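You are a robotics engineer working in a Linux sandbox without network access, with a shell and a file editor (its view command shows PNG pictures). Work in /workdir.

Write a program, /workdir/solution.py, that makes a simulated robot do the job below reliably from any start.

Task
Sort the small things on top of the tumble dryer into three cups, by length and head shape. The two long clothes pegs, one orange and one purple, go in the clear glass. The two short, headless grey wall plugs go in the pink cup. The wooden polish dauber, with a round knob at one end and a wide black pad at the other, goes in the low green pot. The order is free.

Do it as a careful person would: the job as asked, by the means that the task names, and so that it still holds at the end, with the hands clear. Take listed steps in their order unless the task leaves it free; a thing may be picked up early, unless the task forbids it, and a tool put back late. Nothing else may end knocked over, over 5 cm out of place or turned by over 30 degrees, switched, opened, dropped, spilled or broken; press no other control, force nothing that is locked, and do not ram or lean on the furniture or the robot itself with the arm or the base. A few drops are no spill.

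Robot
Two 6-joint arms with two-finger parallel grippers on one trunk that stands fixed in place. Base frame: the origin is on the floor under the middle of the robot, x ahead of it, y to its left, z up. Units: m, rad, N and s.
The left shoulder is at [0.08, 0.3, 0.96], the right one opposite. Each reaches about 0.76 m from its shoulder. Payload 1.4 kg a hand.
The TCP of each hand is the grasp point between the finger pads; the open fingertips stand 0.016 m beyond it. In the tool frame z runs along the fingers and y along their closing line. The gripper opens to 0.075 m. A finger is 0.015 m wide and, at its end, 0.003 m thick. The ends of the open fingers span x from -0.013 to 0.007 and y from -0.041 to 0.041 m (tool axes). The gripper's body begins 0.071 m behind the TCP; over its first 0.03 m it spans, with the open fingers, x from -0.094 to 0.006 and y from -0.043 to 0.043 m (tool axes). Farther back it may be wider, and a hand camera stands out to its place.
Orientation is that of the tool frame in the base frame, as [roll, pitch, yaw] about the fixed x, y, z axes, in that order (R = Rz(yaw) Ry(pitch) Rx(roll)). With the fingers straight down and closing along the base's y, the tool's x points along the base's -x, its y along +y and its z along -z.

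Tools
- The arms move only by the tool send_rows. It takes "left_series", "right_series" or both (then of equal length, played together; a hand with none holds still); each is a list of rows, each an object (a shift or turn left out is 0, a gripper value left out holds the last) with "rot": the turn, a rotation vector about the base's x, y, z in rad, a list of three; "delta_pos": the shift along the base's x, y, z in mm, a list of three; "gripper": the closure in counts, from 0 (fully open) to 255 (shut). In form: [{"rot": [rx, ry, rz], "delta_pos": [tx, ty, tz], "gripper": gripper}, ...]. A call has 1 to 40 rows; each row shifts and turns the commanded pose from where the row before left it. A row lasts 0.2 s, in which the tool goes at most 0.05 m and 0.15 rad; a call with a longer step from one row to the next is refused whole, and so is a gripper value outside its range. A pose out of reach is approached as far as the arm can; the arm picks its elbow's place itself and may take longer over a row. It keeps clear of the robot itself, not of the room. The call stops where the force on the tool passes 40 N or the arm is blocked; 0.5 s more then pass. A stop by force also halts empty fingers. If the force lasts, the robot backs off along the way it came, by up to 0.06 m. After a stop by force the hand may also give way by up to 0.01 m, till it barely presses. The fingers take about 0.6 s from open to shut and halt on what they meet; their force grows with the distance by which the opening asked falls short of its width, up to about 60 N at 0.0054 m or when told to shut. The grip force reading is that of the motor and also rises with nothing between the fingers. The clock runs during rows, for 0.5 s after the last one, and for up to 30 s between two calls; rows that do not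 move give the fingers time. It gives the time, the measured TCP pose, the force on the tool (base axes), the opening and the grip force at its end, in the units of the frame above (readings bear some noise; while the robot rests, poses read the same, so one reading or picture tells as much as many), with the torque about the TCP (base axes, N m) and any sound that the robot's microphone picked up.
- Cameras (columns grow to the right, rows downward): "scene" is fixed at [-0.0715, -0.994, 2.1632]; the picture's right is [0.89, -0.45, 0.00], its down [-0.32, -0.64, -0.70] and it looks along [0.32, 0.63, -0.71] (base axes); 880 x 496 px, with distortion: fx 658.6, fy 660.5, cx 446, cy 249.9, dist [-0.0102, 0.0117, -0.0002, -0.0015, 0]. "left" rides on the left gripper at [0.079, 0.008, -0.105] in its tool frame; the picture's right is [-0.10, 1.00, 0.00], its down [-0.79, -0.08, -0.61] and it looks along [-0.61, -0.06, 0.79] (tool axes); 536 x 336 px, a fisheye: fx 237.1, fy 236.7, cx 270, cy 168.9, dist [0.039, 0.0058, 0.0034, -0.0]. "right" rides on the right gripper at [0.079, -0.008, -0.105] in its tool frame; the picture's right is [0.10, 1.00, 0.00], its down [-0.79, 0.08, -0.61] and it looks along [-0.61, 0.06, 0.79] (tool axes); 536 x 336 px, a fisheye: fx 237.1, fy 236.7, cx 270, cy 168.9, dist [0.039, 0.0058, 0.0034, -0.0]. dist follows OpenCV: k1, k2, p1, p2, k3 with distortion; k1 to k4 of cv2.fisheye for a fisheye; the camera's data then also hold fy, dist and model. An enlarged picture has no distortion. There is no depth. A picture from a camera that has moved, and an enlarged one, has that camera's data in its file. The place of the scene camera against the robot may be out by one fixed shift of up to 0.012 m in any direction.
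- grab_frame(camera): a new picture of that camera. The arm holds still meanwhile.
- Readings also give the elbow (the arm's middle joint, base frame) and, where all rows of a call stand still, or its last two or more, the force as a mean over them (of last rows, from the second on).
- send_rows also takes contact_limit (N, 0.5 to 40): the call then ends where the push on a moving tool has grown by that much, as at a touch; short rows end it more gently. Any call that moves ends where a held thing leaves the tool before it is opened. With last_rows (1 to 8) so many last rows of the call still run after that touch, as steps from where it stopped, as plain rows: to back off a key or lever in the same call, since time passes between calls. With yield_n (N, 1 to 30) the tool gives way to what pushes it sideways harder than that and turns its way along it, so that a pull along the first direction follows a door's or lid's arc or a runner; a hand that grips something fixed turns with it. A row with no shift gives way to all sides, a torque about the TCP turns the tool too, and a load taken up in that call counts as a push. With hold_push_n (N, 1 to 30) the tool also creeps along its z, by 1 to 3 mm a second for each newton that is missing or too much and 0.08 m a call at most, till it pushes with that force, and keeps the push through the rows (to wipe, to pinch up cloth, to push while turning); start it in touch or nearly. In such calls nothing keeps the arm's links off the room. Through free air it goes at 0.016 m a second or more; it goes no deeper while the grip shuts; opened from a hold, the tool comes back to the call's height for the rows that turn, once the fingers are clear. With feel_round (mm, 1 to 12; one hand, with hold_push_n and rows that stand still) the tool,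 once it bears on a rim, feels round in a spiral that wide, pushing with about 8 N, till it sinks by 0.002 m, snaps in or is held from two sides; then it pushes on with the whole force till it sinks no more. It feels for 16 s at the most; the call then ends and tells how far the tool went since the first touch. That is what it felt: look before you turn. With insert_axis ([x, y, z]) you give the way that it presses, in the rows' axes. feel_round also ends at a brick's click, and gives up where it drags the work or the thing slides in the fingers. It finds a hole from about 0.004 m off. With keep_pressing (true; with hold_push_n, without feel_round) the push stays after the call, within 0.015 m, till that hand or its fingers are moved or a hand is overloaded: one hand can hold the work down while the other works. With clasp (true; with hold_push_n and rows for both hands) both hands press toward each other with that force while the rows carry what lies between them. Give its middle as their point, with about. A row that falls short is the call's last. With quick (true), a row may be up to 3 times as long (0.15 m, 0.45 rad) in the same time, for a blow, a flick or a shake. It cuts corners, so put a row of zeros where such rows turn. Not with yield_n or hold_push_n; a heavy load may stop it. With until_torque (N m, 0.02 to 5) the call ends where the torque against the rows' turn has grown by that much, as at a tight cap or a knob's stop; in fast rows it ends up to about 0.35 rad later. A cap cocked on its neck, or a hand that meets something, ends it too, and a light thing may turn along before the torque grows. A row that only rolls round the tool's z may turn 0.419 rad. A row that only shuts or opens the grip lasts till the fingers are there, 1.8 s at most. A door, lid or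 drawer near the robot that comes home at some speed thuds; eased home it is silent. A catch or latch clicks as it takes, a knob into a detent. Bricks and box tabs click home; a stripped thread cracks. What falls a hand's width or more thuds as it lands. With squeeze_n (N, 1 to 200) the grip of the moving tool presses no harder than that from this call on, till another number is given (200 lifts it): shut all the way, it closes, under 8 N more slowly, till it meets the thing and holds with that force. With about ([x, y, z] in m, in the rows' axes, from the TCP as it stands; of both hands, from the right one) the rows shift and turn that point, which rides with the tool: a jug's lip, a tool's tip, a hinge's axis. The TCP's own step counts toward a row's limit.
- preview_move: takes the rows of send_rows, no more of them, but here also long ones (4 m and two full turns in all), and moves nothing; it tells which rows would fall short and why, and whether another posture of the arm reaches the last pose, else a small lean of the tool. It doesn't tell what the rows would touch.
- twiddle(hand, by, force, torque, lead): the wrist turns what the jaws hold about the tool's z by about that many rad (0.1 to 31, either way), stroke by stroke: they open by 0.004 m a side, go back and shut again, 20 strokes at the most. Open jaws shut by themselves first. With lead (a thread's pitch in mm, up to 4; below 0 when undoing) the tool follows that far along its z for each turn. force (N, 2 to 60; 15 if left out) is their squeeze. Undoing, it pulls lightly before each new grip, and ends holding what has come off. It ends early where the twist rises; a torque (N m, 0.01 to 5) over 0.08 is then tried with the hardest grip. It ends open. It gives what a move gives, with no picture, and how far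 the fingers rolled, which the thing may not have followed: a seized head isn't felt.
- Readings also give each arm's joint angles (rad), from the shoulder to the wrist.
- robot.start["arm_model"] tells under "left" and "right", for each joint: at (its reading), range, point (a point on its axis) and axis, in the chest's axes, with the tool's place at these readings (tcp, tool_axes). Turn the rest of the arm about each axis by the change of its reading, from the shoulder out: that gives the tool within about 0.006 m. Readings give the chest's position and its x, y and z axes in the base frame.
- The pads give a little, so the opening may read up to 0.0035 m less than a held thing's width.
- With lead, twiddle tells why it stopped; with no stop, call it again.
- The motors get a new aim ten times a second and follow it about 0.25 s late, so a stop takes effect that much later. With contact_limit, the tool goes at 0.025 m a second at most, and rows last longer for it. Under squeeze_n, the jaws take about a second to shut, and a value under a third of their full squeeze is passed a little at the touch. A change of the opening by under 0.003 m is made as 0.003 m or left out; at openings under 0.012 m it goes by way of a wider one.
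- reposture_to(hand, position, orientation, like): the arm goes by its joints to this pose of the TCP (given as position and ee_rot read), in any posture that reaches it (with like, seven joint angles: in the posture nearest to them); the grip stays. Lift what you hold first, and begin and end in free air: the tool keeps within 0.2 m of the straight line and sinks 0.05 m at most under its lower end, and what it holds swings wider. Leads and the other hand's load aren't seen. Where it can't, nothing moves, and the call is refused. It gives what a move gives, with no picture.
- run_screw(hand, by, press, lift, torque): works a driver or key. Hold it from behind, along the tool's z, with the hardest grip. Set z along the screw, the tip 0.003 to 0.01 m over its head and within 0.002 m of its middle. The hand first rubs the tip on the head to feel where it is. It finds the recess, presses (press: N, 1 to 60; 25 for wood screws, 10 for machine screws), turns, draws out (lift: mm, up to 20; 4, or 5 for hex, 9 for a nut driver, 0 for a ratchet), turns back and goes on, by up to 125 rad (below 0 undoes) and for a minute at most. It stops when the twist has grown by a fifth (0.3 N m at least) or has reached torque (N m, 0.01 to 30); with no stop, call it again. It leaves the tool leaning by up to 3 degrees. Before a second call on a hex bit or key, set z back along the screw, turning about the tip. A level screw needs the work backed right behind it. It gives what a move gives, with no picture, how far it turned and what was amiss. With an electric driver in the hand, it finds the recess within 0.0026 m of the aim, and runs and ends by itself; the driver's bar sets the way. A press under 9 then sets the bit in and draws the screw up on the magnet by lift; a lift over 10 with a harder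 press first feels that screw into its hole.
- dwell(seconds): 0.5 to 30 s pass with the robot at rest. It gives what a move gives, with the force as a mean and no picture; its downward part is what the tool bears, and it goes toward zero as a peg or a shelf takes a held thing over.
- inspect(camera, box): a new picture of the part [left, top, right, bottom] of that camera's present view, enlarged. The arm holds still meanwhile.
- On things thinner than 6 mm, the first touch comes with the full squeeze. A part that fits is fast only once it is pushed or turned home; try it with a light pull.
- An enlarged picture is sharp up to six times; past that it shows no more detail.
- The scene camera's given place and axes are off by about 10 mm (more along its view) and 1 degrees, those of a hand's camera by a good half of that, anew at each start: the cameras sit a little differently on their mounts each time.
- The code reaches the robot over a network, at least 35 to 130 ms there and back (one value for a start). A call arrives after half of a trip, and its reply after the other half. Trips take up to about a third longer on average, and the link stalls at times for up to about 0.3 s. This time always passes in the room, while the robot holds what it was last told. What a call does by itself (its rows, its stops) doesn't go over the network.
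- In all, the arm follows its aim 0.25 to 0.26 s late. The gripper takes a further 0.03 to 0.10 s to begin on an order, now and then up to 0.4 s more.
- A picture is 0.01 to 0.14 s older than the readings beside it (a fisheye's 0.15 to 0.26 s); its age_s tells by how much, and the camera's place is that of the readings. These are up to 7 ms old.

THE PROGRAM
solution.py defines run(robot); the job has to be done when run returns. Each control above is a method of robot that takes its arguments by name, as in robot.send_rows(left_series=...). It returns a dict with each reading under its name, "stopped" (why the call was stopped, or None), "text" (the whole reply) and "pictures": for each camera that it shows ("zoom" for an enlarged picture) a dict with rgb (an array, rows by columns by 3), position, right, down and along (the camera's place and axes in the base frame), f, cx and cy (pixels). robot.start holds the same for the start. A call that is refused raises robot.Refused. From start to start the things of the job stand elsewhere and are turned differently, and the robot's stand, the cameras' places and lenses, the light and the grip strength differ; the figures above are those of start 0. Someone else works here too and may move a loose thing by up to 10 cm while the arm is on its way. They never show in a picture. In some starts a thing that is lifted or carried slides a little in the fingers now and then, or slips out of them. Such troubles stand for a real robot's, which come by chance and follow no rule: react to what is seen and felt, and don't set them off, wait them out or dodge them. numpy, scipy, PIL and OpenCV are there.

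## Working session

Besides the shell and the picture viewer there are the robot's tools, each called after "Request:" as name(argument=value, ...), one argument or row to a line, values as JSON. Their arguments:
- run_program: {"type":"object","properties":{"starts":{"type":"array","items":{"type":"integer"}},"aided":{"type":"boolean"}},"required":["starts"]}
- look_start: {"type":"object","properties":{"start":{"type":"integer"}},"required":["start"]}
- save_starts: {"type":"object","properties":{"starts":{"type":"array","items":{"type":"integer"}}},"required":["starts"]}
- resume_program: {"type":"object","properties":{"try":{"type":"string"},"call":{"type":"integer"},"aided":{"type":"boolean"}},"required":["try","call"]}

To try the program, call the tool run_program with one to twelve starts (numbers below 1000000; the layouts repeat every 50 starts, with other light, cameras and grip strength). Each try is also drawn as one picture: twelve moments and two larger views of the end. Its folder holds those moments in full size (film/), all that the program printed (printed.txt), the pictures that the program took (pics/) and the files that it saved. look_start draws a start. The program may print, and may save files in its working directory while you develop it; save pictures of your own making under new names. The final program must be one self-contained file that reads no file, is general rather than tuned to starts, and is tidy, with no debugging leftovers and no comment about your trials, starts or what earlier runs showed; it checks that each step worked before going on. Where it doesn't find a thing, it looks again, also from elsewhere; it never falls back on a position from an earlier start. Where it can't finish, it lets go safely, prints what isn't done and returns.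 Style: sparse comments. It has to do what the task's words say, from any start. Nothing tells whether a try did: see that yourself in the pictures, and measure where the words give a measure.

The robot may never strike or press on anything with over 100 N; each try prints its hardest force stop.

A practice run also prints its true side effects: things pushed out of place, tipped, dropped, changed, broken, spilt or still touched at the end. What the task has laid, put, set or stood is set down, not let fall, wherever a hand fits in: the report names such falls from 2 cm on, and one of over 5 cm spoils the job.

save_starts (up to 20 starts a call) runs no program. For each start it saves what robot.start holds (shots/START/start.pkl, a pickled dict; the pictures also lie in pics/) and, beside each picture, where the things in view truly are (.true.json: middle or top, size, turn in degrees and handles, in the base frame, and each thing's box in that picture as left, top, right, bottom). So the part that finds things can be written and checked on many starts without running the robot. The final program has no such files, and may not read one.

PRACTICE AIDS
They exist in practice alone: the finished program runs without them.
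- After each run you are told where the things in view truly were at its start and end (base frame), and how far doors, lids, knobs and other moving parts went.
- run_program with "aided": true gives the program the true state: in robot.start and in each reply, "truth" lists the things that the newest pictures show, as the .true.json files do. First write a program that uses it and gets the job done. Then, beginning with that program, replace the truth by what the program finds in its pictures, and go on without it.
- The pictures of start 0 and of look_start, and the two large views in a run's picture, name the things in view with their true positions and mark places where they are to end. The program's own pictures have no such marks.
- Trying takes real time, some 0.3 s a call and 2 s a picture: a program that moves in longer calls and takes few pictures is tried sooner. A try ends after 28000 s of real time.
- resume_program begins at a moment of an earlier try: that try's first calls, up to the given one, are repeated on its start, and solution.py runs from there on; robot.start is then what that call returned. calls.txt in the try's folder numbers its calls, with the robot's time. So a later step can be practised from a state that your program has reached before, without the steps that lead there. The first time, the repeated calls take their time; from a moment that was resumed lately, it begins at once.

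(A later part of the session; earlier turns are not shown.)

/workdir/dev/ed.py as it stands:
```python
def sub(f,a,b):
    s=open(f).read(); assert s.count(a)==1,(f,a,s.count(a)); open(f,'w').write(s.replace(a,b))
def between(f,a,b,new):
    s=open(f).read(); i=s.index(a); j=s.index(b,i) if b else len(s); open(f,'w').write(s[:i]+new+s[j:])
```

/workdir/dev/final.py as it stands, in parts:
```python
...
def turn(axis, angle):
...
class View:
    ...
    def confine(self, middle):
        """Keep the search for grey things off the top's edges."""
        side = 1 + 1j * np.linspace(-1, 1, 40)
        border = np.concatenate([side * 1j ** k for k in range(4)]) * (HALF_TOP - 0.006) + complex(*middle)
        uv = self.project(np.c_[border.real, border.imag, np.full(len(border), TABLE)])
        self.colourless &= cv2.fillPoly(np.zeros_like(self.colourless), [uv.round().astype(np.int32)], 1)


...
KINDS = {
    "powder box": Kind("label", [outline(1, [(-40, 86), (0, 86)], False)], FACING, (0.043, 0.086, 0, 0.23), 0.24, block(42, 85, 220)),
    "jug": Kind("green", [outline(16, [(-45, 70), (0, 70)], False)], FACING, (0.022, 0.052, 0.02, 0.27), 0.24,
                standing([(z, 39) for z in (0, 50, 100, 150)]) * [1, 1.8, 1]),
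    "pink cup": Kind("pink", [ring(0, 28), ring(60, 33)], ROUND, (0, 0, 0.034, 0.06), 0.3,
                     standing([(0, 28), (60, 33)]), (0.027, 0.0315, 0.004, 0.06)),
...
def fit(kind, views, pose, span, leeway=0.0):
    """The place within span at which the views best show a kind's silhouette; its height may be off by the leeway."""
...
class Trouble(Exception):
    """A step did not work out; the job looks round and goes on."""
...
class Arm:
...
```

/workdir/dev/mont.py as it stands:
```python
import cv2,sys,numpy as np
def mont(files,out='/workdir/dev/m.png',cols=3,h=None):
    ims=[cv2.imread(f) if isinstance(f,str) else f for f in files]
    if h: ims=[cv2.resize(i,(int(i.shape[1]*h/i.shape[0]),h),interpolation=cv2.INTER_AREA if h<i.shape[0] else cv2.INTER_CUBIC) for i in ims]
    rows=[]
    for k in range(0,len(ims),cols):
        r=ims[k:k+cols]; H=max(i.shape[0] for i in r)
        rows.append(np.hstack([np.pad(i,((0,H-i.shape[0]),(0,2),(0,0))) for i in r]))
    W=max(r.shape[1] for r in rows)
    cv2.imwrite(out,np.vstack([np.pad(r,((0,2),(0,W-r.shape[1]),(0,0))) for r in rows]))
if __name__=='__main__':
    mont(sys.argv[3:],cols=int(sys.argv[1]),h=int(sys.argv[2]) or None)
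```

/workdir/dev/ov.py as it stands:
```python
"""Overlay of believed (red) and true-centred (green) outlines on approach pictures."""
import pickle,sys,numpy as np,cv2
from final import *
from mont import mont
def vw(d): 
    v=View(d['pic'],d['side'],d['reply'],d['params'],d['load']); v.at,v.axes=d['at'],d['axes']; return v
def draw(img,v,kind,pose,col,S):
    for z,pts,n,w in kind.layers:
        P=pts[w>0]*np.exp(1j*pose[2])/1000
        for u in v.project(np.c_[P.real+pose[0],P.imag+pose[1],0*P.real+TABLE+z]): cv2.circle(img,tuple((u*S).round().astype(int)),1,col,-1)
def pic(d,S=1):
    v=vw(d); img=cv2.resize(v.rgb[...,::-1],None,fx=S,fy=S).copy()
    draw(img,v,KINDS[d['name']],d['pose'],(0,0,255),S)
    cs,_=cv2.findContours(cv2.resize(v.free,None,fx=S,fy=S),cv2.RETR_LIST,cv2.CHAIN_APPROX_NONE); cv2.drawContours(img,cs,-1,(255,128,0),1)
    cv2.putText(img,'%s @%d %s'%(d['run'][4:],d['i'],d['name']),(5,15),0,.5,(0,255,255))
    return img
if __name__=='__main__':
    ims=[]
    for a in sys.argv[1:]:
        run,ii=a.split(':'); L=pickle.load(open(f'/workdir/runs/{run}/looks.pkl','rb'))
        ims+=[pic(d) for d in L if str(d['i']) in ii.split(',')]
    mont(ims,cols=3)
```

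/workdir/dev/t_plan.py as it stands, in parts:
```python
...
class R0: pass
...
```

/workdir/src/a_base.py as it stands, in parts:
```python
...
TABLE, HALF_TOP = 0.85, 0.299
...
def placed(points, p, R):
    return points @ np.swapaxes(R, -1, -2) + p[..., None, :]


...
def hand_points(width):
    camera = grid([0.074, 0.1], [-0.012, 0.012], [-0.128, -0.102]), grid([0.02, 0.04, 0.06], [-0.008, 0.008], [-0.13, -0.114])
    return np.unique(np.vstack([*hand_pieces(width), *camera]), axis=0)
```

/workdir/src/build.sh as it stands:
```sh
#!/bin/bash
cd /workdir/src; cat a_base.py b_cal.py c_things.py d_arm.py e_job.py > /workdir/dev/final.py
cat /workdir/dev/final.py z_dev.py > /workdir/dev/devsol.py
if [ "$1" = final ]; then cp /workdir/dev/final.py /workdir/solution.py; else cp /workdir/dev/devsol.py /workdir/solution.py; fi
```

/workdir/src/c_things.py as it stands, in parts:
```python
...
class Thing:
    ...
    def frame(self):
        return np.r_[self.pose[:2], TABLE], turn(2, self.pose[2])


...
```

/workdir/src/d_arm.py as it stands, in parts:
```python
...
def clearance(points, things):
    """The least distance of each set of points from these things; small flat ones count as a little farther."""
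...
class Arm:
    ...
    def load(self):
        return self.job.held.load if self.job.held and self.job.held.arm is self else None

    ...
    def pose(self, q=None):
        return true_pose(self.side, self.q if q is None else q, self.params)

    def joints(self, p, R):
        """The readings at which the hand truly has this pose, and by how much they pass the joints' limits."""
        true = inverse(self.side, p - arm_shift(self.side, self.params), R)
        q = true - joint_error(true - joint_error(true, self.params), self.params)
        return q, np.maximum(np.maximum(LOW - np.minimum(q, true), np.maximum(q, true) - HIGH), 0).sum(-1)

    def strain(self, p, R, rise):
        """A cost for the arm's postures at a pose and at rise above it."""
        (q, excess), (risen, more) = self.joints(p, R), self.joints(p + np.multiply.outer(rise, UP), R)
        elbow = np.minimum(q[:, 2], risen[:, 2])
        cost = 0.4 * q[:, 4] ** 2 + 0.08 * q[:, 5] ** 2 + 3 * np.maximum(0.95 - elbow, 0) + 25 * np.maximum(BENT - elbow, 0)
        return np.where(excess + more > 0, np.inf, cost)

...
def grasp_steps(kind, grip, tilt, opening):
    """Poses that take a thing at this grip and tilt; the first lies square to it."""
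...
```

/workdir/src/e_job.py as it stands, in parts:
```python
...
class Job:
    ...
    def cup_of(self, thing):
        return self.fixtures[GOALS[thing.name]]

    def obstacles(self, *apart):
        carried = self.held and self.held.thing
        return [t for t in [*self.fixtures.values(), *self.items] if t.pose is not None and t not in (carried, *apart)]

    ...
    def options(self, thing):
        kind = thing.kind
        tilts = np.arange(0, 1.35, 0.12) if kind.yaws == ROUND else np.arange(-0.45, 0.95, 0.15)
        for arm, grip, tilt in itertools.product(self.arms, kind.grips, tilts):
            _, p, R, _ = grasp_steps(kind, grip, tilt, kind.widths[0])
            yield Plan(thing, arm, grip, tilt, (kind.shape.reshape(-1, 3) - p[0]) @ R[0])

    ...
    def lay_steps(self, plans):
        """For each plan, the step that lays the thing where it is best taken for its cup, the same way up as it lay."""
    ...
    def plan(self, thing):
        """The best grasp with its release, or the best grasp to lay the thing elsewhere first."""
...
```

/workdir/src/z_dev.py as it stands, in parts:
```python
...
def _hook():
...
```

```bash
cd /workdir/dev; cat > t26.py <<'E'
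"""Recorded planning situations through the present planner, cups pushed farther too."""
from t_plan import *
def job_at(d):
    r=R0(); r.start=pickle.load(open('/workdir/shots/0/start.pkl','rb')); j=Job(r); j.middle=d['middle']; j.calibration.params=d['params']
    for t,(n,p,done) in zip([*j.fixtures.values(),*j.items],d['things']): t.pose,t.done=None if p is None else p.copy(),done
    return j
def show(j,t):
    t.tries=1
    try: p=j.plan(t)
    except Trouble: return t.name[:3]+' NONE'
    r=p.release
    return '%s %s%s %2.0f %.1f'%(t.name[:3],p.arm.side[0],'n' if p.opening<t.kind.widths[0] else ' ',np.degrees(p.tilt),p.grasp.cost)+(' RELAY %.1f'%j.lay_steps([p])[0].cost if r is None else '>%2.0f %.1f f%2.0f'%(np.degrees(np.arccos(-r.R[2,2])),r.cost,1000*((placed(p.load,r.p,r.R))[:,2].min()-j.cup_of(t).kind.hollow[2])))
if __name__=='__main__':
  for a in sys.argv[1:]:
    run,ks=a.split(':'); P=pickle.load(open(f'/workdir/runs/{run}/plans.pkl','rb'))
    for k in map(int,ks.split(',')):
        out=[]
        for far in (0,.01,.02,.03,.04):
            j=job_at(P[k]); t=j.items[P[k]['k']]; j.cup_of(t).pose[0]+=far; out.append(show(j,t))
        print(run,k,' | '.join(out))
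E
python3 t26.py 011_start60:0,5 011_start80:0,3,4,5 011_start54:0 011_start15:0,3 011_start51:4
```

```text
011_start60 0 dau l  55 2.0>77 5.1 f14 | dau l  48 2.2>77 6.5 f16 | dau l  48 2.2>80 8.8 f16 | dau l  48 2.2>80 12.9 f16 | dau NONE
011_start60 5 dau l  55 2.0>77 5.1 f14 | dau l  48 1.8>77 6.4 f16 | dau l  48 1.8>80 8.7 f16 | dau l  48 1.8>80 12.5 f16 | dau NONE
011_start80 0 dau r  69 2.3>80 5.4 f13 | dau r  69 2.3>80 6.7 f13 | dau l  62 2.3 RELAY 6.8 | dau l  62 2.3 RELAY 9.1 | dau l  62 2.3 RELAY 12.7
011_start80 3 plu l  26 0.4>69 5.9 f43 | plu l  17 0.3>72 7.1 f42 | plu l  17 0.3 RELAY 7.6 | plu l  17 0.3 RELAY 9.8 | plu l  17 0.3 RELAY 19.3
011_start80 4 plu l  43 1.3>69 7.5 f43 | plu l  43 1.3 RELAY 6.0 | plu l  43 1.3 RELAY 7.4 | plu l  43 1.3 RELAY 9.7 | plu l  43 1.3 RELAY 20.9
011_start80 5 plu NONE | plu NONE | plu NONE | plu NONE | plu NONE
011_start54 0 dau l  69 2.2>80 5.4 f13 | dau l  69 2.2>80 6.6 f13 | dau l  69 2.2 RELAY 7.1 | dau l  69 2.2 RELAY 9.5 | dau l  69 2.2 RELAY 15.6
011_start15 0 dau l  48 1.8>69 3.2 f 0 | dau l  55 2.0>74 3.9 f14 | dau l  55 2.0>74 4.2 f14 | dau l  55 2.0>77 5.1 f14 | dau l  48 1.8>77 6.4 f16
011_start15 3 plu l  17 0.3>63 3.4 f32 | plu l  17 0.3>63 3.5 f32 | plu l  17 0.3>63 3.8 f36 | plu l  17 0.3>63 4.2 f36 | plu l  17 0.3>66 4.5 f39
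011_start51 4 plu l  -17 2.3>32 1.1 f 7 | plu l  -17 2.3>34 1.2 f 8 | plu l  -17 2.3>37 1.2 f 9 | plu l  -9 2.2>37 1.3 f11 | plu l  -9 2.2>40 1.4 f12
```

```bash
cd /workdir/dev; cat > t27.py <<'E'
"""Close-look scores, true and displaced."""
import pickle,glob,sys,numpy as np
from final import *
from ov import vw
rng=np.random.default_rng(0); R={}
for f in sorted(glob.glob('/workdir/runs/011_*/looks.pkl')):
    middle=pickle.load(open(f.replace('looks','plans'),'rb'))[0]['middle']
    for d in pickle.load(open(f,'rb')):
        if not d['true']: continue
        v=vw(d); v.confine(middle); k=KINDS[d['name']]; st=d['pose']; r=R.setdefault(d['name'],dict(T=[],F=[])); tag='%s@%d'%(d['run'][9:],d['i'])
        e=min(np.linalg.norm(t[:2]-st[:2]) for t in d['true']); m=fit(k,[v],st,.014,.01)
        if m.share>.45: r['T' if e<.02 else 'F'].append((m.score,tag,(m.pose-st)[:2]*1000,d['q'][0]))
        for _ in range(3):
            an=rng.uniform(0,7); p=st+np.r_[rng.uniform(.03,.1)*np.array([np.cos(an),np.sin(an)]),0]
            if np.abs(p[:2]-middle).max()<.28 and min(np.linalg.norm(t[:2]-p[:2]) for t in d['true'])>.03:
                m=fit(k,[v],p,.014,.01)
                if m.share>.45: r['F'].append((m.score*(np.linalg.norm(m.pose-p)<.011),tag+'r'))
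for n,r in R.items():
    S=np.array([turn(2,-x[3])[:2,:2]@x[2] for x in r['T']])
    print(n,len(r['T']),'true',' '.join('%.2f:%s'%x[:2] for x in sorted(r['T'],key=lambda x:x[0])[:4]),'shift',S.mean(0).round(1),S.std(0).round(1),np.abs(S).max(0).round(),
          '\n      false',len(r['F']),' '.join('%.2f:%s'%x[:2] for x in sorted(r['F'],key=lambda x:-x[0])[:4]),'pass %.2f'%np.mean([x[0]>KINDS[n].least for x in r['F']]))
E
export OMP_NUM_THREADS=1 OPENBLAS_NUM_THREADS=1; time python3 t27.py
```

```text
dauber 27 true 0.48:81@32 0.55:54@32 0.57:60@32 0.62:15@32 shift [-0.3 -0. ] [1.5 1.2] [2. 3.] 
      false 68 0.29:54@32r 0.28:60@306r 0.27:60@267r 0.26:60@306r pass 0.00
green pot 2 true 0.73:63@41 0.75:51@42 shift [-1.2  1.5] [1.2 1.5] [2. 3.] 
      false 11 0.16:21@43r 0.11:63@41r 0.02:21@43r 0.01:80@43r pass 0.00
orange peg 21 true 0.48:81@152 0.55:81@150 0.57:54@56 0.66:63@55 shift [0.7 0.7] [1.5 1.4] [4. 3.] 
      false 54 0.19:81@55r 0.13:21@57r 0.10:60@68r 0.05:54@54r pass 0.00
glass 31 true 0.38:51@79 0.39:51@60 0.44:54@67 0.45:51@62 shift [-0.6  0.8] [2.2 2. ] [8. 5.] 
      false 70 0.36:51@62r 0.29:54@67r 0.28:80@86r 0.28:81@161r pass 0.06
purple peg 24 true 0.44:21@77 0.60:21@150 0.61:81@88 0.61:60@90 shift [1.  1.2] [1.5 1.8] [4. 5.] 
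      false 48 0.17:15@73r 0.16:72@71r 0.09:60@88r 0.09:21@150r pass 0.00
plug 38 true 0.40:80@98 0.42:81@129 0.43:81@131 0.45:72@113 shift [0.2 0.8] [2.4 2. ] [6. 4.] 
      false 78 0.16:80@118r 0.12:60@132r 0.11:51@93r 0.11:15@96r pass 0.00
pink cup 32 true 0.60:15@105 0.63:68@101 0.63:15@126 0.67:68@121 shift [-0.5  0.7] [1.4 1.5] [3. 4.] 
      false 81 0.48:80@107r 0.43:60@119r 0.35:15@126r 0.30:68@103r pass 0.04
real	0m17.413s
user	0m15.457s
sys	0m1.502s
```

```bash
cd /workdir/dev; python3 - <<'E'
from t26 import *
P=pickle.load(open('/workdir/runs/011_start80/plans.pkl','rb')); d=P[5]; j=job_at(d); t=j.items[d['k']]; print(t.pose)
arm=j.arms[0]
for tilt in np.arange(.7,1.1,.04):
  for grip in t.kind.grips[:1]:
    cost,p,R,rise=grasp_steps(t.kind,grip,tilt,.019); o,a=t.frame(); at,tu=o+p@a.T,a@R
    s=arm.strain(at,tu,rise); s0=arm.strain(at,tu,0*rise); pts=hand_points(.019); cloud=placed(pts,at,tu); body=cloud[:,pts[:,2]<-.06,2].min(1)-TABLE; cl=clearance(cloud,j.obstacles())
    k=np.argmin(np.where(np.isfinite(s),-body,9)); print('%.2f'%tilt,np.isfinite(s).sum(),np.isfinite(s0).sum(),'best body %.1f clear %.1f strain %.1f cost %.1f'%(body[k]*1000,cl[k]*1000,s[k],cost[k]),'square body %.1f elbow %.2f'%(body[0]*1000,arm.joints(at,tu)[0][0,2]))
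E
```

```text
[0.7  0.13 2.72]
0.70 0 0 best body 30.0 clear 0.0 strain inf cost 2.2 square body 30.0 elbow 0.23
0.74 0 0 best body 24.1 clear 0.0 strain inf cost 2.3 square body 24.1 elbow 0.23
0.78 0 0 best body 18.1 clear 0.0 strain inf cost 2.4 square body 18.1 elbow 0.24
0.82 0 0 best body 12.1 clear 0.0 strain inf cost 2.5 square body 12.1 elbow 0.24
0.86 0 0 best body 6.1 clear 0.0 strain inf cost 2.6 square body 6.1 elbow 0.24
0.90 0 0 best body 0.1 clear 0.0 strain inf cost 2.7 square body 0.1 elbow 0.24
0.94 0 0 best body -5.9 clear 0.0 strain inf cost 2.8 square body -5.9 elbow 0.24
0.98 0 0 best body -11.9 clear 0.0 strain inf cost 2.9 square body -11.9 elbow 0.24
1.02 0 0 best body -17.9 clear 0.0 strain inf cost 3.1 square body -17.9 elbow 0.24
1.06 0 0 best body -23.9 clear 0.0 strain inf cost 3.2 square body -23.9 elbow 0.24
1.10 0 0 best body -29.8 clear 0.0 strain inf cost 3.3 square body -29.8 elbow 0.24
```

```bash
cd /workdir/dev; python3 - <<'E'
from t26 import *
P=pickle.load(open('/workdir/runs/011_start80/plans.pkl','rb')); d=P[5]; j=job_at(d); t=j.items[d['k']]; print(t.pose)
arm=j.arms[0]
for tilt in np.arange(.7,1.1,.04):
  for grip in t.kind.grips[1:]:
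    cost,p,R,rise=grasp_steps(t.kind,grip,tilt,.019); o,a=t.frame(); at,tu=o+p@a.T,a@R
    s=arm.strain(at,tu,rise); s0=arm.strain(at,tu,0*rise); pts=hand_points(.019); cloud=placed(pts,at,tu); body=cloud[:,pts[:,2]<-.06,2].min(1)-TABLE; cl=clearance(cloud,j.obstacles())
    k=np.argmin(np.where(np.isfinite(s),-body,9)); print('%.2f'%tilt,np.isfinite(s).sum(),np.isfinite(s0).sum(),'best body %.1f clear %.1f strain %.1f cost %.1f'%(body[k]*1000,cl[k]*1000,s[k],cost[k]),'square body %.1f elbow %.2f'%(body[0]*1000,arm.joints(at,tu)[0][0,2]))
E
```

```text
[0.7  0.13 2.72]
0.70 0 0 best body 30.0 clear 11.5 strain inf cost 2.2 square body 30.0 elbow 0.23
0.74 0 0 best body 24.1 clear 11.5 strain inf cost 2.3 square body 24.1 elbow 0.23
0.78 0 5 best body 18.1 clear 11.5 strain inf cost 2.4 square body 18.1 elbow 0.23
0.82 5 22 best body 8.8 clear 10.0 strain 5.3 cost 7.3 square body 12.1 elbow 0.54
0.86 25 34 best body 6.1 clear 11.5 strain 5.4 cost 2.6 square body 6.1 elbow 0.72
0.90 36 43 best body 0.1 clear 11.5 strain 1.0 cost 2.7 square body 0.1 elbow 0.84
0.94 44 46 best body -5.9 clear 11.5 strain 0.2 cost 2.8 square body -5.9 elbow 0.94
0.98 48 51 best body -11.9 clear 11.5 strain 0.0 cost 2.9 square body -11.9 elbow 1.03
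1.02 52 54 best body -17.9 clear 11.5 strain 0.0 cost 3.1 square body -17.9 elbow 1.10
1.06 54 55 best body -23.9 clear 11.5 strain 0.0 cost 3.2 square body -23.9 elbow 1.17
1.10 55 57 best body -29.8 clear 11.5 strain 0.0 cost 3.3 square body -29.8 elbow 1.23
```

```bash
cd /workdir/src && PYTHONPATH=/workdir/dev python3 - <<'E'
from ed import *
sub('e_job.py','np.arange(-0.45, 0.95, 0.15)','np.r_[np.arange(-0.45, 0.8, 0.15), 0.81, 0.85, 0.88]')
sub('z_dev.py','_hook()\n_run','''_hook()
_DROP = True
def _drops():
    f = Arm.follow
    def follow(arm, path, step=0.035):
        h = arm.job.held
        if h and h.arm is arm and h.release and step == 0.028 and not getattr(h.thing, 'dropped', False):
            h.thing.dropped = True; f(arm, path[:arm.job.random.integers(3, 16)], step); arm.grip(0.04); arm.grip(0); raise Trouble('test drop of the ' + h.thing.name)
        f(arm, path, step)
    Arm.follow = follow
if _DROP: _drops()
_run''')
E
./build.sh; cd ../dev; cp final.py v012.py; python3 t26.py 011_start80:5
```

```text
011_start80 5 plu l  49 9.2>69 7.2 f44 | plu l  49 9.2 RELAY 8.3 | plu l  49 9.2 RELAY 9.8 | plu l  49 9.2 RELAY 10.9 | plu l  49 9.2 RELAY 15.5
```

Request:
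run_program(
  starts=[55,118,131,83,110,130,2,9],
  aided=true,
)

```text
start 55: the program ran to its end; ended at 1188 s after 656 calls; force stops 0; side effects: none; picture: runs/012_start55/film.png
truly, at the start (base frame, m): grey wall plug middle [0.448, 0.121, 0.854], turned 81.0 degrees; dose cup top [0.538, 0.21, 0.854], turned 137.0 degrees; grey wall plug middle [0.409, 0.238, 0.854], turned 71.0 degrees; orange clothes peg middle [0.401, -0.154, 0.855], turned 174.0 degrees; tooth glass top [0.439, -0.251, 0.862], turned 150.0 degrees; purple clothes peg middle [0.459, -0.093, 0.855], turned 59.0 degrees; polish dauber middle [0.481, 0.016, 0.892], turned -42.0 degrees; travel pot top [0.581, -0.104, 0.854], turned 155.0 degrees; tooth glass middle [0.439, -0.251, 0.896], turned 150.0 degrees; tumble dryer water tank middle [0.418, 0.198, 0.768], slid to 0.0 (shut 0.0, open 0.2); pink dosing cup middle [0.538, 0.21, 0.88], turned 137.0 degrees; orange clothes peg jaw middle [0.404, -0.145, 0.855], turned to -0.0 degrees (shut 0.0, open 20.0); purple clothes peg jaw middle [0.466, -0.1, 0.855], turned to -0.0 degrees (shut 0.0, open 20.0); green travel pot middle [0.581, -0.104, 0.868], turned 155.0 degrees; salt block middle [0.735, -0.24, 0.88], turned -88.0 degrees; tumble dryer program dial middle [0.336, 0.015, 0.776], turned to -0.0 degrees (shut 0.0, open 315.0)
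truly, at the end (base frame, m): dose cup top [0.538, 0.21, 0.854], turned 137.0 degrees; orange clothes peg middle [0.442, -0.244, 0.895], turned 158.0 degrees; tooth glass top [0.439, -0.251, 0.862], turned 150.0 degrees; polish dauber middle [0.576, -0.102, 0.896], turned -74.0 degrees; travel pot top [0.582, -0.103, 0.854], turned 155.0 degrees; purple clothes peg jaw middle [0.442, -0.253, 0.89], turned to -0.0 degrees (shut 0.0, open 20.0); tooth glass middle [0.439, -0.251, 0.896], turned 150.0 degrees; tumble dryer start button middle [0.344, -0.245, 0.76], slid to -0.0 (shut 0.0, open 0.002); pink dosing cup middle [0.538, 0.21, 0.88], turned 137.0 degrees; tumble dryer water tank middle [0.418, 0.198, 0.768], slid to 0.0 (shut 0.0, open 0.2)
truly, parts that move: tumble dryer water tank slides from 0 (shut) to 200 (open) mm: 0 at the start, 0 to 0 on the way, 0 at the end; orange clothes peg jaw turns from 0 (shut) to 20 (open) degrees: -0 at the start, -0 to 1.7 on the way, -0 at the end; purple clothes peg jaw turns from 0 (shut) to 20 (open) degrees: -0 at the start, -0 to 0.1 on the way, -0 at the end; tumble dryer program dial turns from 0 (shut) to 315 (open) degrees: -0 at the start, -0 to -0 on the way, -0 at the end; tumble dryer power button slides from 0 (shut) to 2 (open) mm: -0 at the start, -0 to -0 on the way, -0 at the end; tumble dryer start button slides from 0 (shut) to 2 (open) mm: -0 at the start, -0 to -0 on the way, -0 at the end
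Looking again: test drop of the dauber
Looking again: test drop of the orange peg
Looking again: test drop of the plug
Looking again: test drop of the plug
Looking again: the dauber is not seen in its place
Looking again: test drop of the purple peg

start 118: the program ran to its end; ended at 815 s after 409 calls; force stops 0; side effects: none; picture: runs/012_start118/film.png
truly, at the start (base frame, m): grey wall plug middle [0.503, 0.09, 0.854], turned 11.0 degrees; dose cup top [0.677, 0.264, 0.854], turned -21.0 degrees; grey wall plug middle [0.388, 0.149, 0.854], turned -12.0 degrees; orange clothes peg middle [0.491, -0.067, 0.855], turned 56.0 degrees; tooth glass top [0.595, -0.175, 0.862], turned 45.0 degrees; purple clothes peg middle [0.38, -0.225, 0.855], turned 28.0 degrees; polish dauber middle [0.609, -0.044, 0.892], turned -41.0 degrees; travel pot top [0.724, -0.086, 0.854], turned -120.0 degrees; purple clothes peg jaw middle [0.383, -0.234, 0.855], turned to -0.0 degrees (shut 0.0, open 20.0); tumble dryer start button middle [0.344, -0.245, 0.76], slid to -0.0 (shut 0.0, open 0.002); tumble dryer water tank middle [0.418, 0.198, 0.768], slid to 0.0 (shut 0.0, open 0.2); tumble dryer power button middle [0.344, -0.14, 0.76], slid to -0.0 (shut 0.0, open 0.002); tooth glass middle [0.595, -0.175, 0.896], turned 45.0 degrees; orange clothes peg jaw middle [0.498, -0.074, 0.855], turned to -0.0 degrees (shut 0.0, open 20.0); pink dosing cup middle [0.677, 0.264, 0.88], turned -21.0 degrees; tumble dryer program dial middle [0.336, 0.015, 0.776], turned to -0.0 degrees (shut 0.0, open 315.0)
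truly, at the end (base frame, m): dose cup top [0.679, 0.264, 0.854], turned -21.0 degrees; tooth glass top [0.595, -0.175, 0.862], turned 45.0 degrees; purple clothes peg middle [0.594, -0.174, 0.909], turned -174.0 degrees; polish dauber middle [0.741, 0.016, 0.866], turned 90.0 degrees; travel pot top [0.728, -0.088, 0.854], turned -122.0 degrees; tumble dryer start button middle [0.344, -0.245, 0.76], slid to -0.0 (shut 0.0, open 0.002)
truly, parts that move: purple clothes peg jaw turns from 0 (shut) to 20 (open) degrees: -0 at the start, -0 to 0.4 on the way, -0 at the end; tumble dryer start button slides from 0 (shut) to 2 (open) mm: -0 at the start, -0 to -0 on the way, -0 at the end; tumble dryer water tank slides from 0 (shut) to 200 (open) mm: 0 at the start, 0 to 0 on the way, 0 at the end; tumble dryer power button slides from 0 (shut) to 2 (open) mm: -0 at the start, -0 to -0 on the way, -0 at the end; orange clothes peg jaw turns from 0 (shut) to 20 (open) degrees: -0 at the start, -0 to 0.1 on the way, -0 at the end; tumble dryer program dial turns from 0 (shut) to 315 (open) degrees: -0 at the start, -0 to -0 on the way, -0 at the end; spin dryer lid turns from 0 (shut) to 100 (open) degrees: -0 at the start, -0 to -0 on the way, -0 at the end
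Looking again: test drop of the dauber
Looking again: stopped in row 8 (right hand): the held thing left the tool; the commanded pose is now the measured one
Looking again: test drop of the plug
Looking again: test drop of the plug
Looking again: test drop of the orange peg
Looking again: test drop of the purple peg

start 131: the program ran to its end; ended at 1206 s after 642 calls; force stops 0; side effects: none; picture: runs/012_start131/film.png
truly, at the start (base frame, m): grey wall plug middle [0.567, 0.157, 0.854], turned -51.0 degrees; dose cup top [0.633, 0.252, 0.854], turned -77.0 degrees; grey wall plug middle [0.442, 0.182, 0.854], turned 65.0 degrees; orange clothes peg middle [0.472, -0.077, 0.855], turned 31.0 degrees; tooth glass top [0.638, -0.155, 0.862], turned -116.0 degrees; purple clothes peg middle [0.511, -0.198, 0.855], turned -4.0 degrees; polish dauber middle [0.704, 0.127, 0.892], turned -160.0 degrees; travel pot top [0.776, 0.158, 0.854], turned 176.0 degrees; tumble dryer water tank middle [0.468, 0.248, 0.768], slid to 0.0 (shut 0.0, open 0.2); purple clothes peg jaw middle [0.509, -0.208, 0.855], turned to -0.0 degrees (shut 0.0, open 20.0); tumble dryer start button middle [0.394, -0.195, 0.76], slid to -0.0 (shut 0.0, open 0.002); orange clothes peg jaw middle [0.476, -0.086, 0.855], turned to -0.0 degrees (shut 0.0, open 20.0); pink dosing cup middle [0.633, 0.252, 0.88], turned -77.0 degrees; tumble dryer power button middle [0.394, -0.09, 0.76], slid to -0.0 (shut 0.0, open 0.002); tumble dryer program dial middle [0.386, 0.065, 0.776], turned to -0.0 degrees (shut 0.0, open 315.0); tooth glass middle [0.638, -0.155, 0.896], turned -116.0 degrees
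truly, at the end (base frame, m): grey wall plug middle [0.646, 0.244, 0.872], turned 64.0 degrees; dose cup top [0.633, 0.252, 0.854], turned -77.0 degrees; tooth glass top [0.643, -0.154, 0.862], turned -117.0 degrees; purple clothes peg middle [0.642, -0.152, 0.911], turned -155.0 degrees; polish dauber middle [0.808, 0.115, 0.866], turned 169.0 degrees; travel pot top [0.79, 0.181, 0.854], turned -173.0 degrees; tumble dryer water tank middle [0.468, 0.248, 0.768], slid to 0.0 (shut 0.0, open 0.2); tumble dryer start button middle [0.394, -0.195, 0.76], slid to -0.0 (shut 0.0, open 0.002)
truly, parts that move: tumble dryer water tank slides from 0 (shut) to 200 (open) mm: 0 at the start, 0 to 0 on the way, 0 at the end; purple clothes peg jaw turns from 0 (shut) to 20 (open) degrees: -0 at the start, -0 to -0 on the way, -0 at the end; tumble dryer start button slides from 0 (shut) to 2 (open) mm: -0 at the start, -0 to -0 on the way, -0 at the end; orange clothes peg jaw turns from 0 (shut) to 20 (open) degrees: -0 at the start, -0 to -0 on the way, -0 at the end; tumble dryer power button slides from 0 (shut) to 2 (open) mm: -0 at the start, -0 to -0 on the way, -0 at the end; tumble dryer program dial turns from 0 (shut) to 315 (open) degrees: -0 at the start, -0 to -0 on the way, -0 at the end; spin dryer lid turns from 0 (shut) to 100 (open) degrees: -0 at the start, -0 to -0 on the way, -0 at the end
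Looking again: the dauber is not seen in its place
Looking again: test drop of the plug
Looking again: test drop of the plug
Looking again: test drop of the dauber
Looking again: test drop of the orange peg
Looking again: test drop of the purple peg

start 83: the program ran to its end; ended at 912 s after 446 calls; force stops 0; side effects: none; picture: runs/012_start83/film.png
truly, at the start (base frame, m): grey wall plug middle [0.498, 0.095, 0.854], turned 35.0 degrees; dose cup top [0.702, 0.22, 0.854], turned -66.0 degrees; grey wall plug middle [0.592, 0.227, 0.854], turned 161.0 degrees; orange clothes peg middle [0.505, -0.019, 0.855], turned 158.0 degrees; tooth glass top [0.519, -0.113, 0.862], turned -78.0 degrees; purple clothes peg middle [0.475, -0.261, 0.855], turned -122.0 degrees; polish dauber middle [0.562, 0.087, 0.892], turned 108.0 degrees; travel pot top [0.642, -0.045, 0.854], turned 7.0 degrees; purple clothes peg jaw middle [0.468, -0.254, 0.855], turned to -0.0 degrees (shut 0.0, open 20.0); tumble dryer start button middle [0.344, -0.245, 0.76], slid to -0.0 (shut 0.0, open 0.002); tumble dryer water tank middle [0.418, 0.198, 0.768], slid to 0.0 (shut 0.0, open 0.2); tumble dryer power button middle [0.344, -0.14, 0.76], slid to -0.0 (shut 0.0, open 0.002); tooth glass middle [0.519, -0.113, 0.896], turned -78.0 degrees; orange clothes peg jaw middle [0.51, -0.01, 0.855], turned to -0.0 degrees (shut 0.0, open 20.0); tumble dryer program dial middle [0.336, 0.015, 0.776], turned to -0.0 degrees (shut 0.0, open 315.0); pink dosing cup middle [0.702, 0.22, 0.88], turned -66.0 degrees
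truly, at the end (base frame, m): dose cup top [0.702, 0.22, 0.854], turned -66.0 degrees; grey wall plug middle [0.706, 0.218, 0.858], turned -99.0 degrees; orange clothes peg middle [0.524, -0.12, 0.898], turned -41.0 degrees; tooth glass top [0.519, -0.113, 0.862], turned -78.0 degrees; polish dauber middle [0.636, -0.052, 0.896], turned 176.0 degrees; travel pot top [0.641, -0.046, 0.854], turned 7.0 degrees; tumble dryer start button middle [0.344, -0.245, 0.76], slid to -0.0 (shut 0.0, open 0.002); tumble dryer water tank middle [0.418, 0.198, 0.768], slid to 0.0 (shut 0.0, open 0.2)
truly, parts that move: purple clothes peg jaw turns from 0 (shut) to 20 (open) degrees: -0 at the start, -0 to 0.1 on the way, -0 at the end; tumble dryer start button slides from 0 (shut) to 2 (open) mm: -0 at the start, -0 to -0 on the way, -0 at the end; tumble dryer water tank slides from 0 (shut) to 200 (open) mm: 0 at the start, 0 to 0 on the way, 0 at the end; tumble dryer power button slides from 0 (shut) to 2 (open) mm: -0 at the start, -0 to -0 on the way, -0 at the end; orange clothes peg jaw turns from 0 (shut) to 20 (open) degrees: -0 at the start, -0 to -0 on the way, -0 at the end; tumble dryer program dial turns from 0 (shut) to 315 (open) degrees: -0 at the start, -0 to -0 on the way, -0 at the end; spin dryer lid turns from 0 (shut) to 100 (open) degrees: -0 at the start, -0 to -0 on the way, -0 at the end
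Looking again: test drop of the dauber
Looking again: test drop of the orange peg
Looking again: test drop of the purple peg
Looking again: test drop of the plug
Looking again: test drop of the plug
Looking again: the purple peg is not seen in its place
Looking again: the glass is not seen in its place

start 110: the program ran to its end; ended at 812 s after 397 calls; force stops 0; side effects: none; picture: runs/012_start110/film.png
truly, at the start (base frame, m): grey wall plug middle [0.541, 0.183, 0.854], turned -168.0 degrees; dose cup top [0.744, 0.254, 0.854], turned 57.0 degrees; grey wall plug middle [0.474, 0.145, 0.854], turned -81.0 degrees; orange clothes peg middle [0.459, 0.017, 0.855], turned -33.0 degrees; tooth glass top [0.659, -0.041, 0.862], turned 42.0 degrees; purple clothes peg middle [0.521, -0.195, 0.855], turned 99.0 degrees; polish dauber middle [0.651, 0.078, 0.892], turned 62.0 degrees; travel pot top [0.768, 0.027, 0.854], turned 33.0 degrees; tumble dryer start button middle [0.394, -0.245, 0.76], slid to -0.0 (shut 0.0, open 0.002); tumble dryer water tank middle [0.468, 0.198, 0.768], slid to 0.0 (shut 0.0, open 0.2); purple clothes peg jaw middle [0.531, -0.195, 0.855], turned to -0.0 degrees (shut 0.0, open 20.0); tumble dryer power button middle [0.394, -0.14, 0.76], slid to -0.0 (shut 0.0, open 0.002); orange clothes peg jaw middle [0.452, 0.01, 0.855], turned to -0.0 degrees (shut 0.0, open 20.0); tumble dryer program dial middle [0.386, 0.015, 0.776], turned to -0.0 degrees (shut 0.0, open 315.0); pink dosing cup middle [0.744, 0.254, 0.88], turned 57.0 degrees; tooth glass middle [0.659, -0.041, 0.896], turned 42.0 degrees
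truly, at the end (base frame, m): grey wall plug middle [0.747, 0.249, 0.858], turned -165.0 degrees; dose cup top [0.746, 0.253, 0.854], turned 57.0 degrees; grey wall plug middle [0.734, 0.251, 0.858], turned 11.0 degrees; orange clothes peg middle [0.664, -0.039, 0.893], turned 157.0 degrees; tooth glass top [0.663, -0.04, 0.862], turned 43.0 degrees; purple clothes peg middle [0.664, -0.04, 0.911], turned -159.0 degrees; polish dauber middle [0.754, 0.015, 0.884], turned 73.0 degrees; travel pot top [0.803, 0.017, 0.854], turned 34.0 degrees; tumble dryer start button middle [0.394, -0.245, 0.76], slid to -0.0 (shut 0.0, open 0.002)
truly, parts that move: tumble dryer start button slides from 0 (shut) to 2 (open) mm: -0 at the start, -0 to -0 on the way, -0 at the end; tumble dryer water tank slides from 0 (shut) to 200 (open) mm: 0 at the start, 0 to 0 on the way, 0 at the end; purple clothes peg jaw turns from 0 (shut) to 20 (open) degrees: -0 at the start, -0 to 0.3 on the way, -0 at the end; tumble dryer power button slides from 0 (shut) to 2 (open) mm: -0 at the start, -0 to -0 on the way, -0 at the end; orange clothes peg jaw turns from 0 (shut) to 20 (open) degrees: -0 at the start, -0 to -0 on the way, -0 at the end; tumble dryer program dial turns from 0 (shut) to 315 (open) degrees: -0 at the start, -0 to -0 on the way, -0 at the end; spin dryer lid turns from 0 (shut) to 100 (open) degrees: -0 at the start, -0 to -0 on the way, -0 at the end; detergent cupboard light button slides from 0 (shut) to 2 (open) mm: -0 at the start, -0 to -0 on the way, -0 at the end
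Looking again: test drop of the dauber
Looking again: test drop of the orange peg
Looking again: test drop of the purple peg
Looking again: test drop of the plug
Looking again: test drop of the plug
Looking again: the purple peg is not seen in its place
Looking again: the glass is not seen in its place

start 130: the program ran to its end; ended at 797 s after 415 calls; force stops 0; side effects: none; picture: runs/012_start130/film.png
truly, at the start (base frame, m): grey wall plug middle [0.507, 0.074, 0.854], turned 63.0 degrees; dose cup top [0.767, 0.117, 0.854], turned 88.0 degrees; grey wall plug middle [0.675, 0.18, 0.854], turned -106.0 degrees; orange clothes peg middle [0.482, -0.056, 0.855], turned 106.0 degrees; tooth glass top [0.711, -0.214, 0.862], turned 172.0 degrees; purple clothes peg middle [0.547, -0.19, 0.855], turned 169.0 degrees; polish dauber middle [0.685, 0.022, 0.892], turned -171.0 degrees; travel pot top [0.768, -0.048, 0.854], turned 107.0 degrees; tumble dryer start button middle [0.394, -0.245, 0.76], slid to -0.0 (shut 0.0, open 0.002); tumble dryer water tank middle [0.468, 0.198, 0.768], slid to 0.0 (shut 0.0, open 0.2); purple clothes peg jaw middle [0.55, -0.181, 0.855], turned to -0.0 degrees (shut 0.0, open 20.0); tumble dryer power button middle [0.394, -0.14, 0.76], slid to -0.0 (shut 0.0, open 0.002); orange clothes peg jaw middle [0.492, -0.055, 0.855], turned to -0.0 degrees (shut 0.0, open 20.0); tumble dryer program dial middle [0.386, 0.015, 0.776], turned to -0.0 degrees (shut 0.0, open 315.0); tooth glass middle [0.711, -0.214, 0.896], turned 172.0 degrees; pink dosing cup middle [0.767, 0.117, 0.88], turned 88.0 degrees
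truly, at the end (base frame, m): dose cup top [0.767, 0.117, 0.854], turned 88.0 degrees; grey wall plug middle [0.762, 0.11, 0.865], turned -87.0 degrees; tooth glass top [0.711, -0.214, 0.862], turned 172.0 degrees; purple clothes peg middle [0.712, -0.211, 0.9], turned -173.0 degrees; polish dauber middle [0.815, 0.037, 0.866], turned 110.0 degrees; travel pot top [0.768, -0.048, 0.854], turned 107.0 degrees; tumble dryer start button middle [0.394, -0.245, 0.76], slid to -0.0 (shut 0.0, open 0.002)
truly, parts that move: tumble dryer start button slides from 0 (shut) to 2 (open) mm: -0 at the start, -0 to -0 on the way, -0 at the end; tumble dryer water tank slides from 0 (shut) to 200 (open) mm: 0 at the start, 0 to 0 on the way, 0 at the end; purple clothes peg jaw turns from 0 (shut) to 20 (open) degrees: -0 at the start, -0 to -0 on the way, -0 at the end; tumble dryer power button slides from 0 (shut) to 2 (open) mm: -0 at the start, -0 to -0 on the way, -0 at the end; orange clothes peg jaw turns from 0 (shut) to 20 (open) degrees: -0 at the start, -0 to -0 on the way, -0 at the end; tumble dryer program dial turns from 0 (shut) to 315 (open) degrees: -0 at the start, -0 to -0 on the way, -0 at the end; spin dryer lid turns from 0 (shut) to 100 (open) degrees: -0 at the start, -0 to -0 on the way, -0 at the end
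Looking again: test drop of the dauber
Looking again: test drop of the orange peg
Looking again: the purple peg is not seen in its place
Looking again: test drop of the plug
Looking again: test drop of the plug
Looking again: the glass is not seen in its place
Looking again: test drop of the purple peg

start 2: the program ran to its end; ended at 816 s after 398 calls; force stops 0; side effects: none; picture: runs/012_start2/film.png
truly, at the start (base frame, m): grey wall plug middle [0.462, -0.052, 0.854], turned 96.0 degrees; dose cup top [0.622, 0.145, 0.854], turned -169.0 degrees; grey wall plug middle [0.422, 0.173, 0.854], turned 55.0 degrees; orange clothes peg middle [0.387, -0.223, 0.855], turned 167.0 degrees; tooth glass top [0.62, -0.184, 0.862], turned 67.0 degrees; purple clothes peg middle [0.387, -0.124, 0.855], turned -162.0 degrees; polish dauber middle [0.528, -0.113, 0.892], turned -157.0 degrees; travel pot top [0.641, -0.01, 0.854], turned 147.0 degrees; orange clothes peg jaw middle [0.391, -0.214, 0.855], turned to -0.0 degrees (shut 0.0, open 20.0); tumble dryer start button middle [0.344, -0.245, 0.76], slid to -0.0 (shut 0.0, open 0.002); tumble dryer water tank middle [0.418, 0.198, 0.768], slid to 0.0 (shut 0.0, open 0.2); purple clothes peg jaw middle [0.385, -0.114, 0.855], turned to -0.0 degrees (shut 0.0, open 20.0); tumble dryer power button middle [0.344, -0.14, 0.76], slid to -0.0 (shut 0.0, open 0.002); tooth glass middle [0.62, -0.184, 0.896], turned 67.0 degrees; pink dosing cup middle [0.622, 0.145, 0.88], turned -169.0 degrees; tumble dryer program dial middle [0.336, 0.015, 0.776], turned to -0.0 degrees (shut 0.0, open 315.0)
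truly, at the end (base frame, m): grey wall plug middle [0.623, 0.145, 0.866], turned -103.0 degrees; tooth glass top [0.62, -0.184, 0.862], turned 67.0 degrees; purple clothes peg middle [0.621, -0.182, 0.905], turned -163.0 degrees; polish dauber middle [0.68, -0.115, 0.866], turned -123.0 degrees; travel pot top [0.641, -0.01, 0.854], turned 147.0 degrees; tumble dryer start button middle [0.344, -0.245, 0.76], slid to -0.0 (shut 0.0, open 0.002); tumble dryer water tank middle [0.418, 0.198, 0.768], slid to 0.0 (shut 0.0, open 0.2)
truly, parts that move: orange clothes peg jaw turns from 0 (shut) to 20 (open) degrees: -0 at the start, -0 to 0.3 on the way, -0 at the end; tumble dryer start button slides from 0 (shut) to 2 (open) mm: -0 at the start, -0 to -0 on the way, -0 at the end; tumble dryer water tank slides from 0 (shut) to 200 (open) mm: 0 at the start, 0 to 0 on the way, 0 at the end; purple clothes peg jaw turns from 0 (shut) to 20 (open) degrees: -0 at the start, -0 to -0 on the way, -0 at the end; tumble dryer power button slides from 0 (shut) to 2 (open) mm: -0 at the start, -0 to -0 on the way, -0 at the end; tumble dryer program dial turns from 0 (shut) to 315 (open) degrees: -0 at the start, -0 to -0 on the way, -0 at the end
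Looking again: test drop of the dauber
Looking again: test drop of the orange peg
Looking again: test drop of the purple peg
Looking again: test drop of the plug
Looking again: test drop of the plug
Looking again: no way is found to take the dauber to the green pot
Looking again: no way is found to take the dauber to the green pot
Looking again: no way is found to take the dauber to the green pot
Looking again: no way is found to take the dauber to the green pot
Looking again: no way is found to take the dauber to the green pot
Not done: the dauber for the green pot is still on the top

start 9: the program ran to its end; ended at 1142 s after 624 calls; force stops 0; side effects: wall plug on the floor; picture: runs/012_start9/film.png
truly, at the start (base frame, m): grey wall plug middle [0.397, 0.16, 0.854], turned 84.0 degrees; dose cup top [0.48, 0.229, 0.854], turned -34.0 degrees; grey wall plug middle [0.388, 0.245, 0.854], turned 161.0 degrees; orange clothes peg middle [0.356, 0.038, 0.855], turned -101.0 degrees; tooth glass top [0.527, -0.254, 0.862], turned 72.0 degrees; purple clothes peg middle [0.374, -0.19, 0.855], turned 157.0 degrees; polish dauber middle [0.423, 0.05, 0.892], turned 170.0 degrees; travel pot top [0.506, 0.07, 0.854], turned 27.0 degrees; pink dosing cup middle [0.48, 0.229, 0.88], turned -34.0 degrees; tumble dryer start button middle [0.344, -0.245, 0.76], slid to -0.0 (shut 0.0, open 0.002); purple clothes peg jaw middle [0.379, -0.181, 0.855], turned to -0.0 degrees (shut 0.0, open 20.0); tumble dryer water tank middle [0.418, 0.198, 0.768], slid to 0.0 (shut 0.0, open 0.2); tumble dryer power button middle [0.344, -0.14, 0.76], slid to -0.0 (shut 0.0, open 0.002); tooth glass middle [0.527, -0.254, 0.896], turned 72.0 degrees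; green travel pot middle [0.506, 0.07, 0.868], turned 27.0 degrees; orange clothes peg jaw middle [0.347, 0.041, 0.855], turned to -0.0 degrees (shut 0.0, open 20.0)
truly, at the end (base frame, m): dose cup top [0.48, 0.229, 0.854], turned -34.0 degrees; orange clothes peg middle [0.529, -0.249, 0.887], turned 174.0 degrees; tooth glass top [0.527, -0.254, 0.862], turned 72.0 degrees; purple clothes peg middle [0.509, -0.244, 0.892], turned -123.0 degrees; polish dauber middle [0.508, 0.063, 0.896], turned -54.0 degrees; travel pot top [0.505, 0.07, 0.854], turned 27.0 degrees; orange clothes peg jaw middle [0.53, -0.259, 0.888], turned to -0.0 degrees (shut 0.0, open 20.0); purple clothes peg jaw middle [0.518, -0.243, 0.894], turned to -0.0 degrees (shut 0.0, open 20.0); tooth glass middle [0.527, -0.254, 0.896], turned 72.0 degrees; tumble dryer start button middle [0.344, -0.245, 0.76], slid to -0.0 (shut 0.0, open 0.002); pink dosing cup middle [0.48, 0.229, 0.88], turned -34.0 degrees; tumble dryer water tank middle [0.418, 0.198, 0.768], slid to 0.0 (shut 0.0, open 0.2)
truly, parts that move: tumble dryer start button slides from 0 (shut) to 2 (open) mm: -0 at the start, -0 to -0 on the way, -0 at the end; purple clothes peg jaw turns from 0 (shut) to 20 (open) degrees: -0 at the start, -0 to -0 on the way, -0 at the end; tumble dryer water tank slides from 0 (shut) to 200 (open) mm: 0 at the start, 0 to 0 on the way, 0 at the end; tumble dryer power button slides from 0 (shut) to 2 (open) mm: -0 at the start, -0 to -0 on the way, -0 at the end; orange clothes peg jaw turns from 0 (shut) to 20 (open) degrees: -0 at the start, -0 to -0 on the way, -0 at the end; tumble dryer program dial turns from 0 (shut) to 315 (open) degrees: -0 at the start, -0 to -0 on the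 way, -0 at the end
Looking again: test drop of the dauber
Looking again: test drop of the orange peg
Looking again: the purple peg is not seen in its place
Looking again: test drop of the plug
Looking again: test drop of the plug
Looking again: the dauber is not seen in its place
Looking again: test drop of the purple peg
Not done: the plug for the pink cup was not found
```

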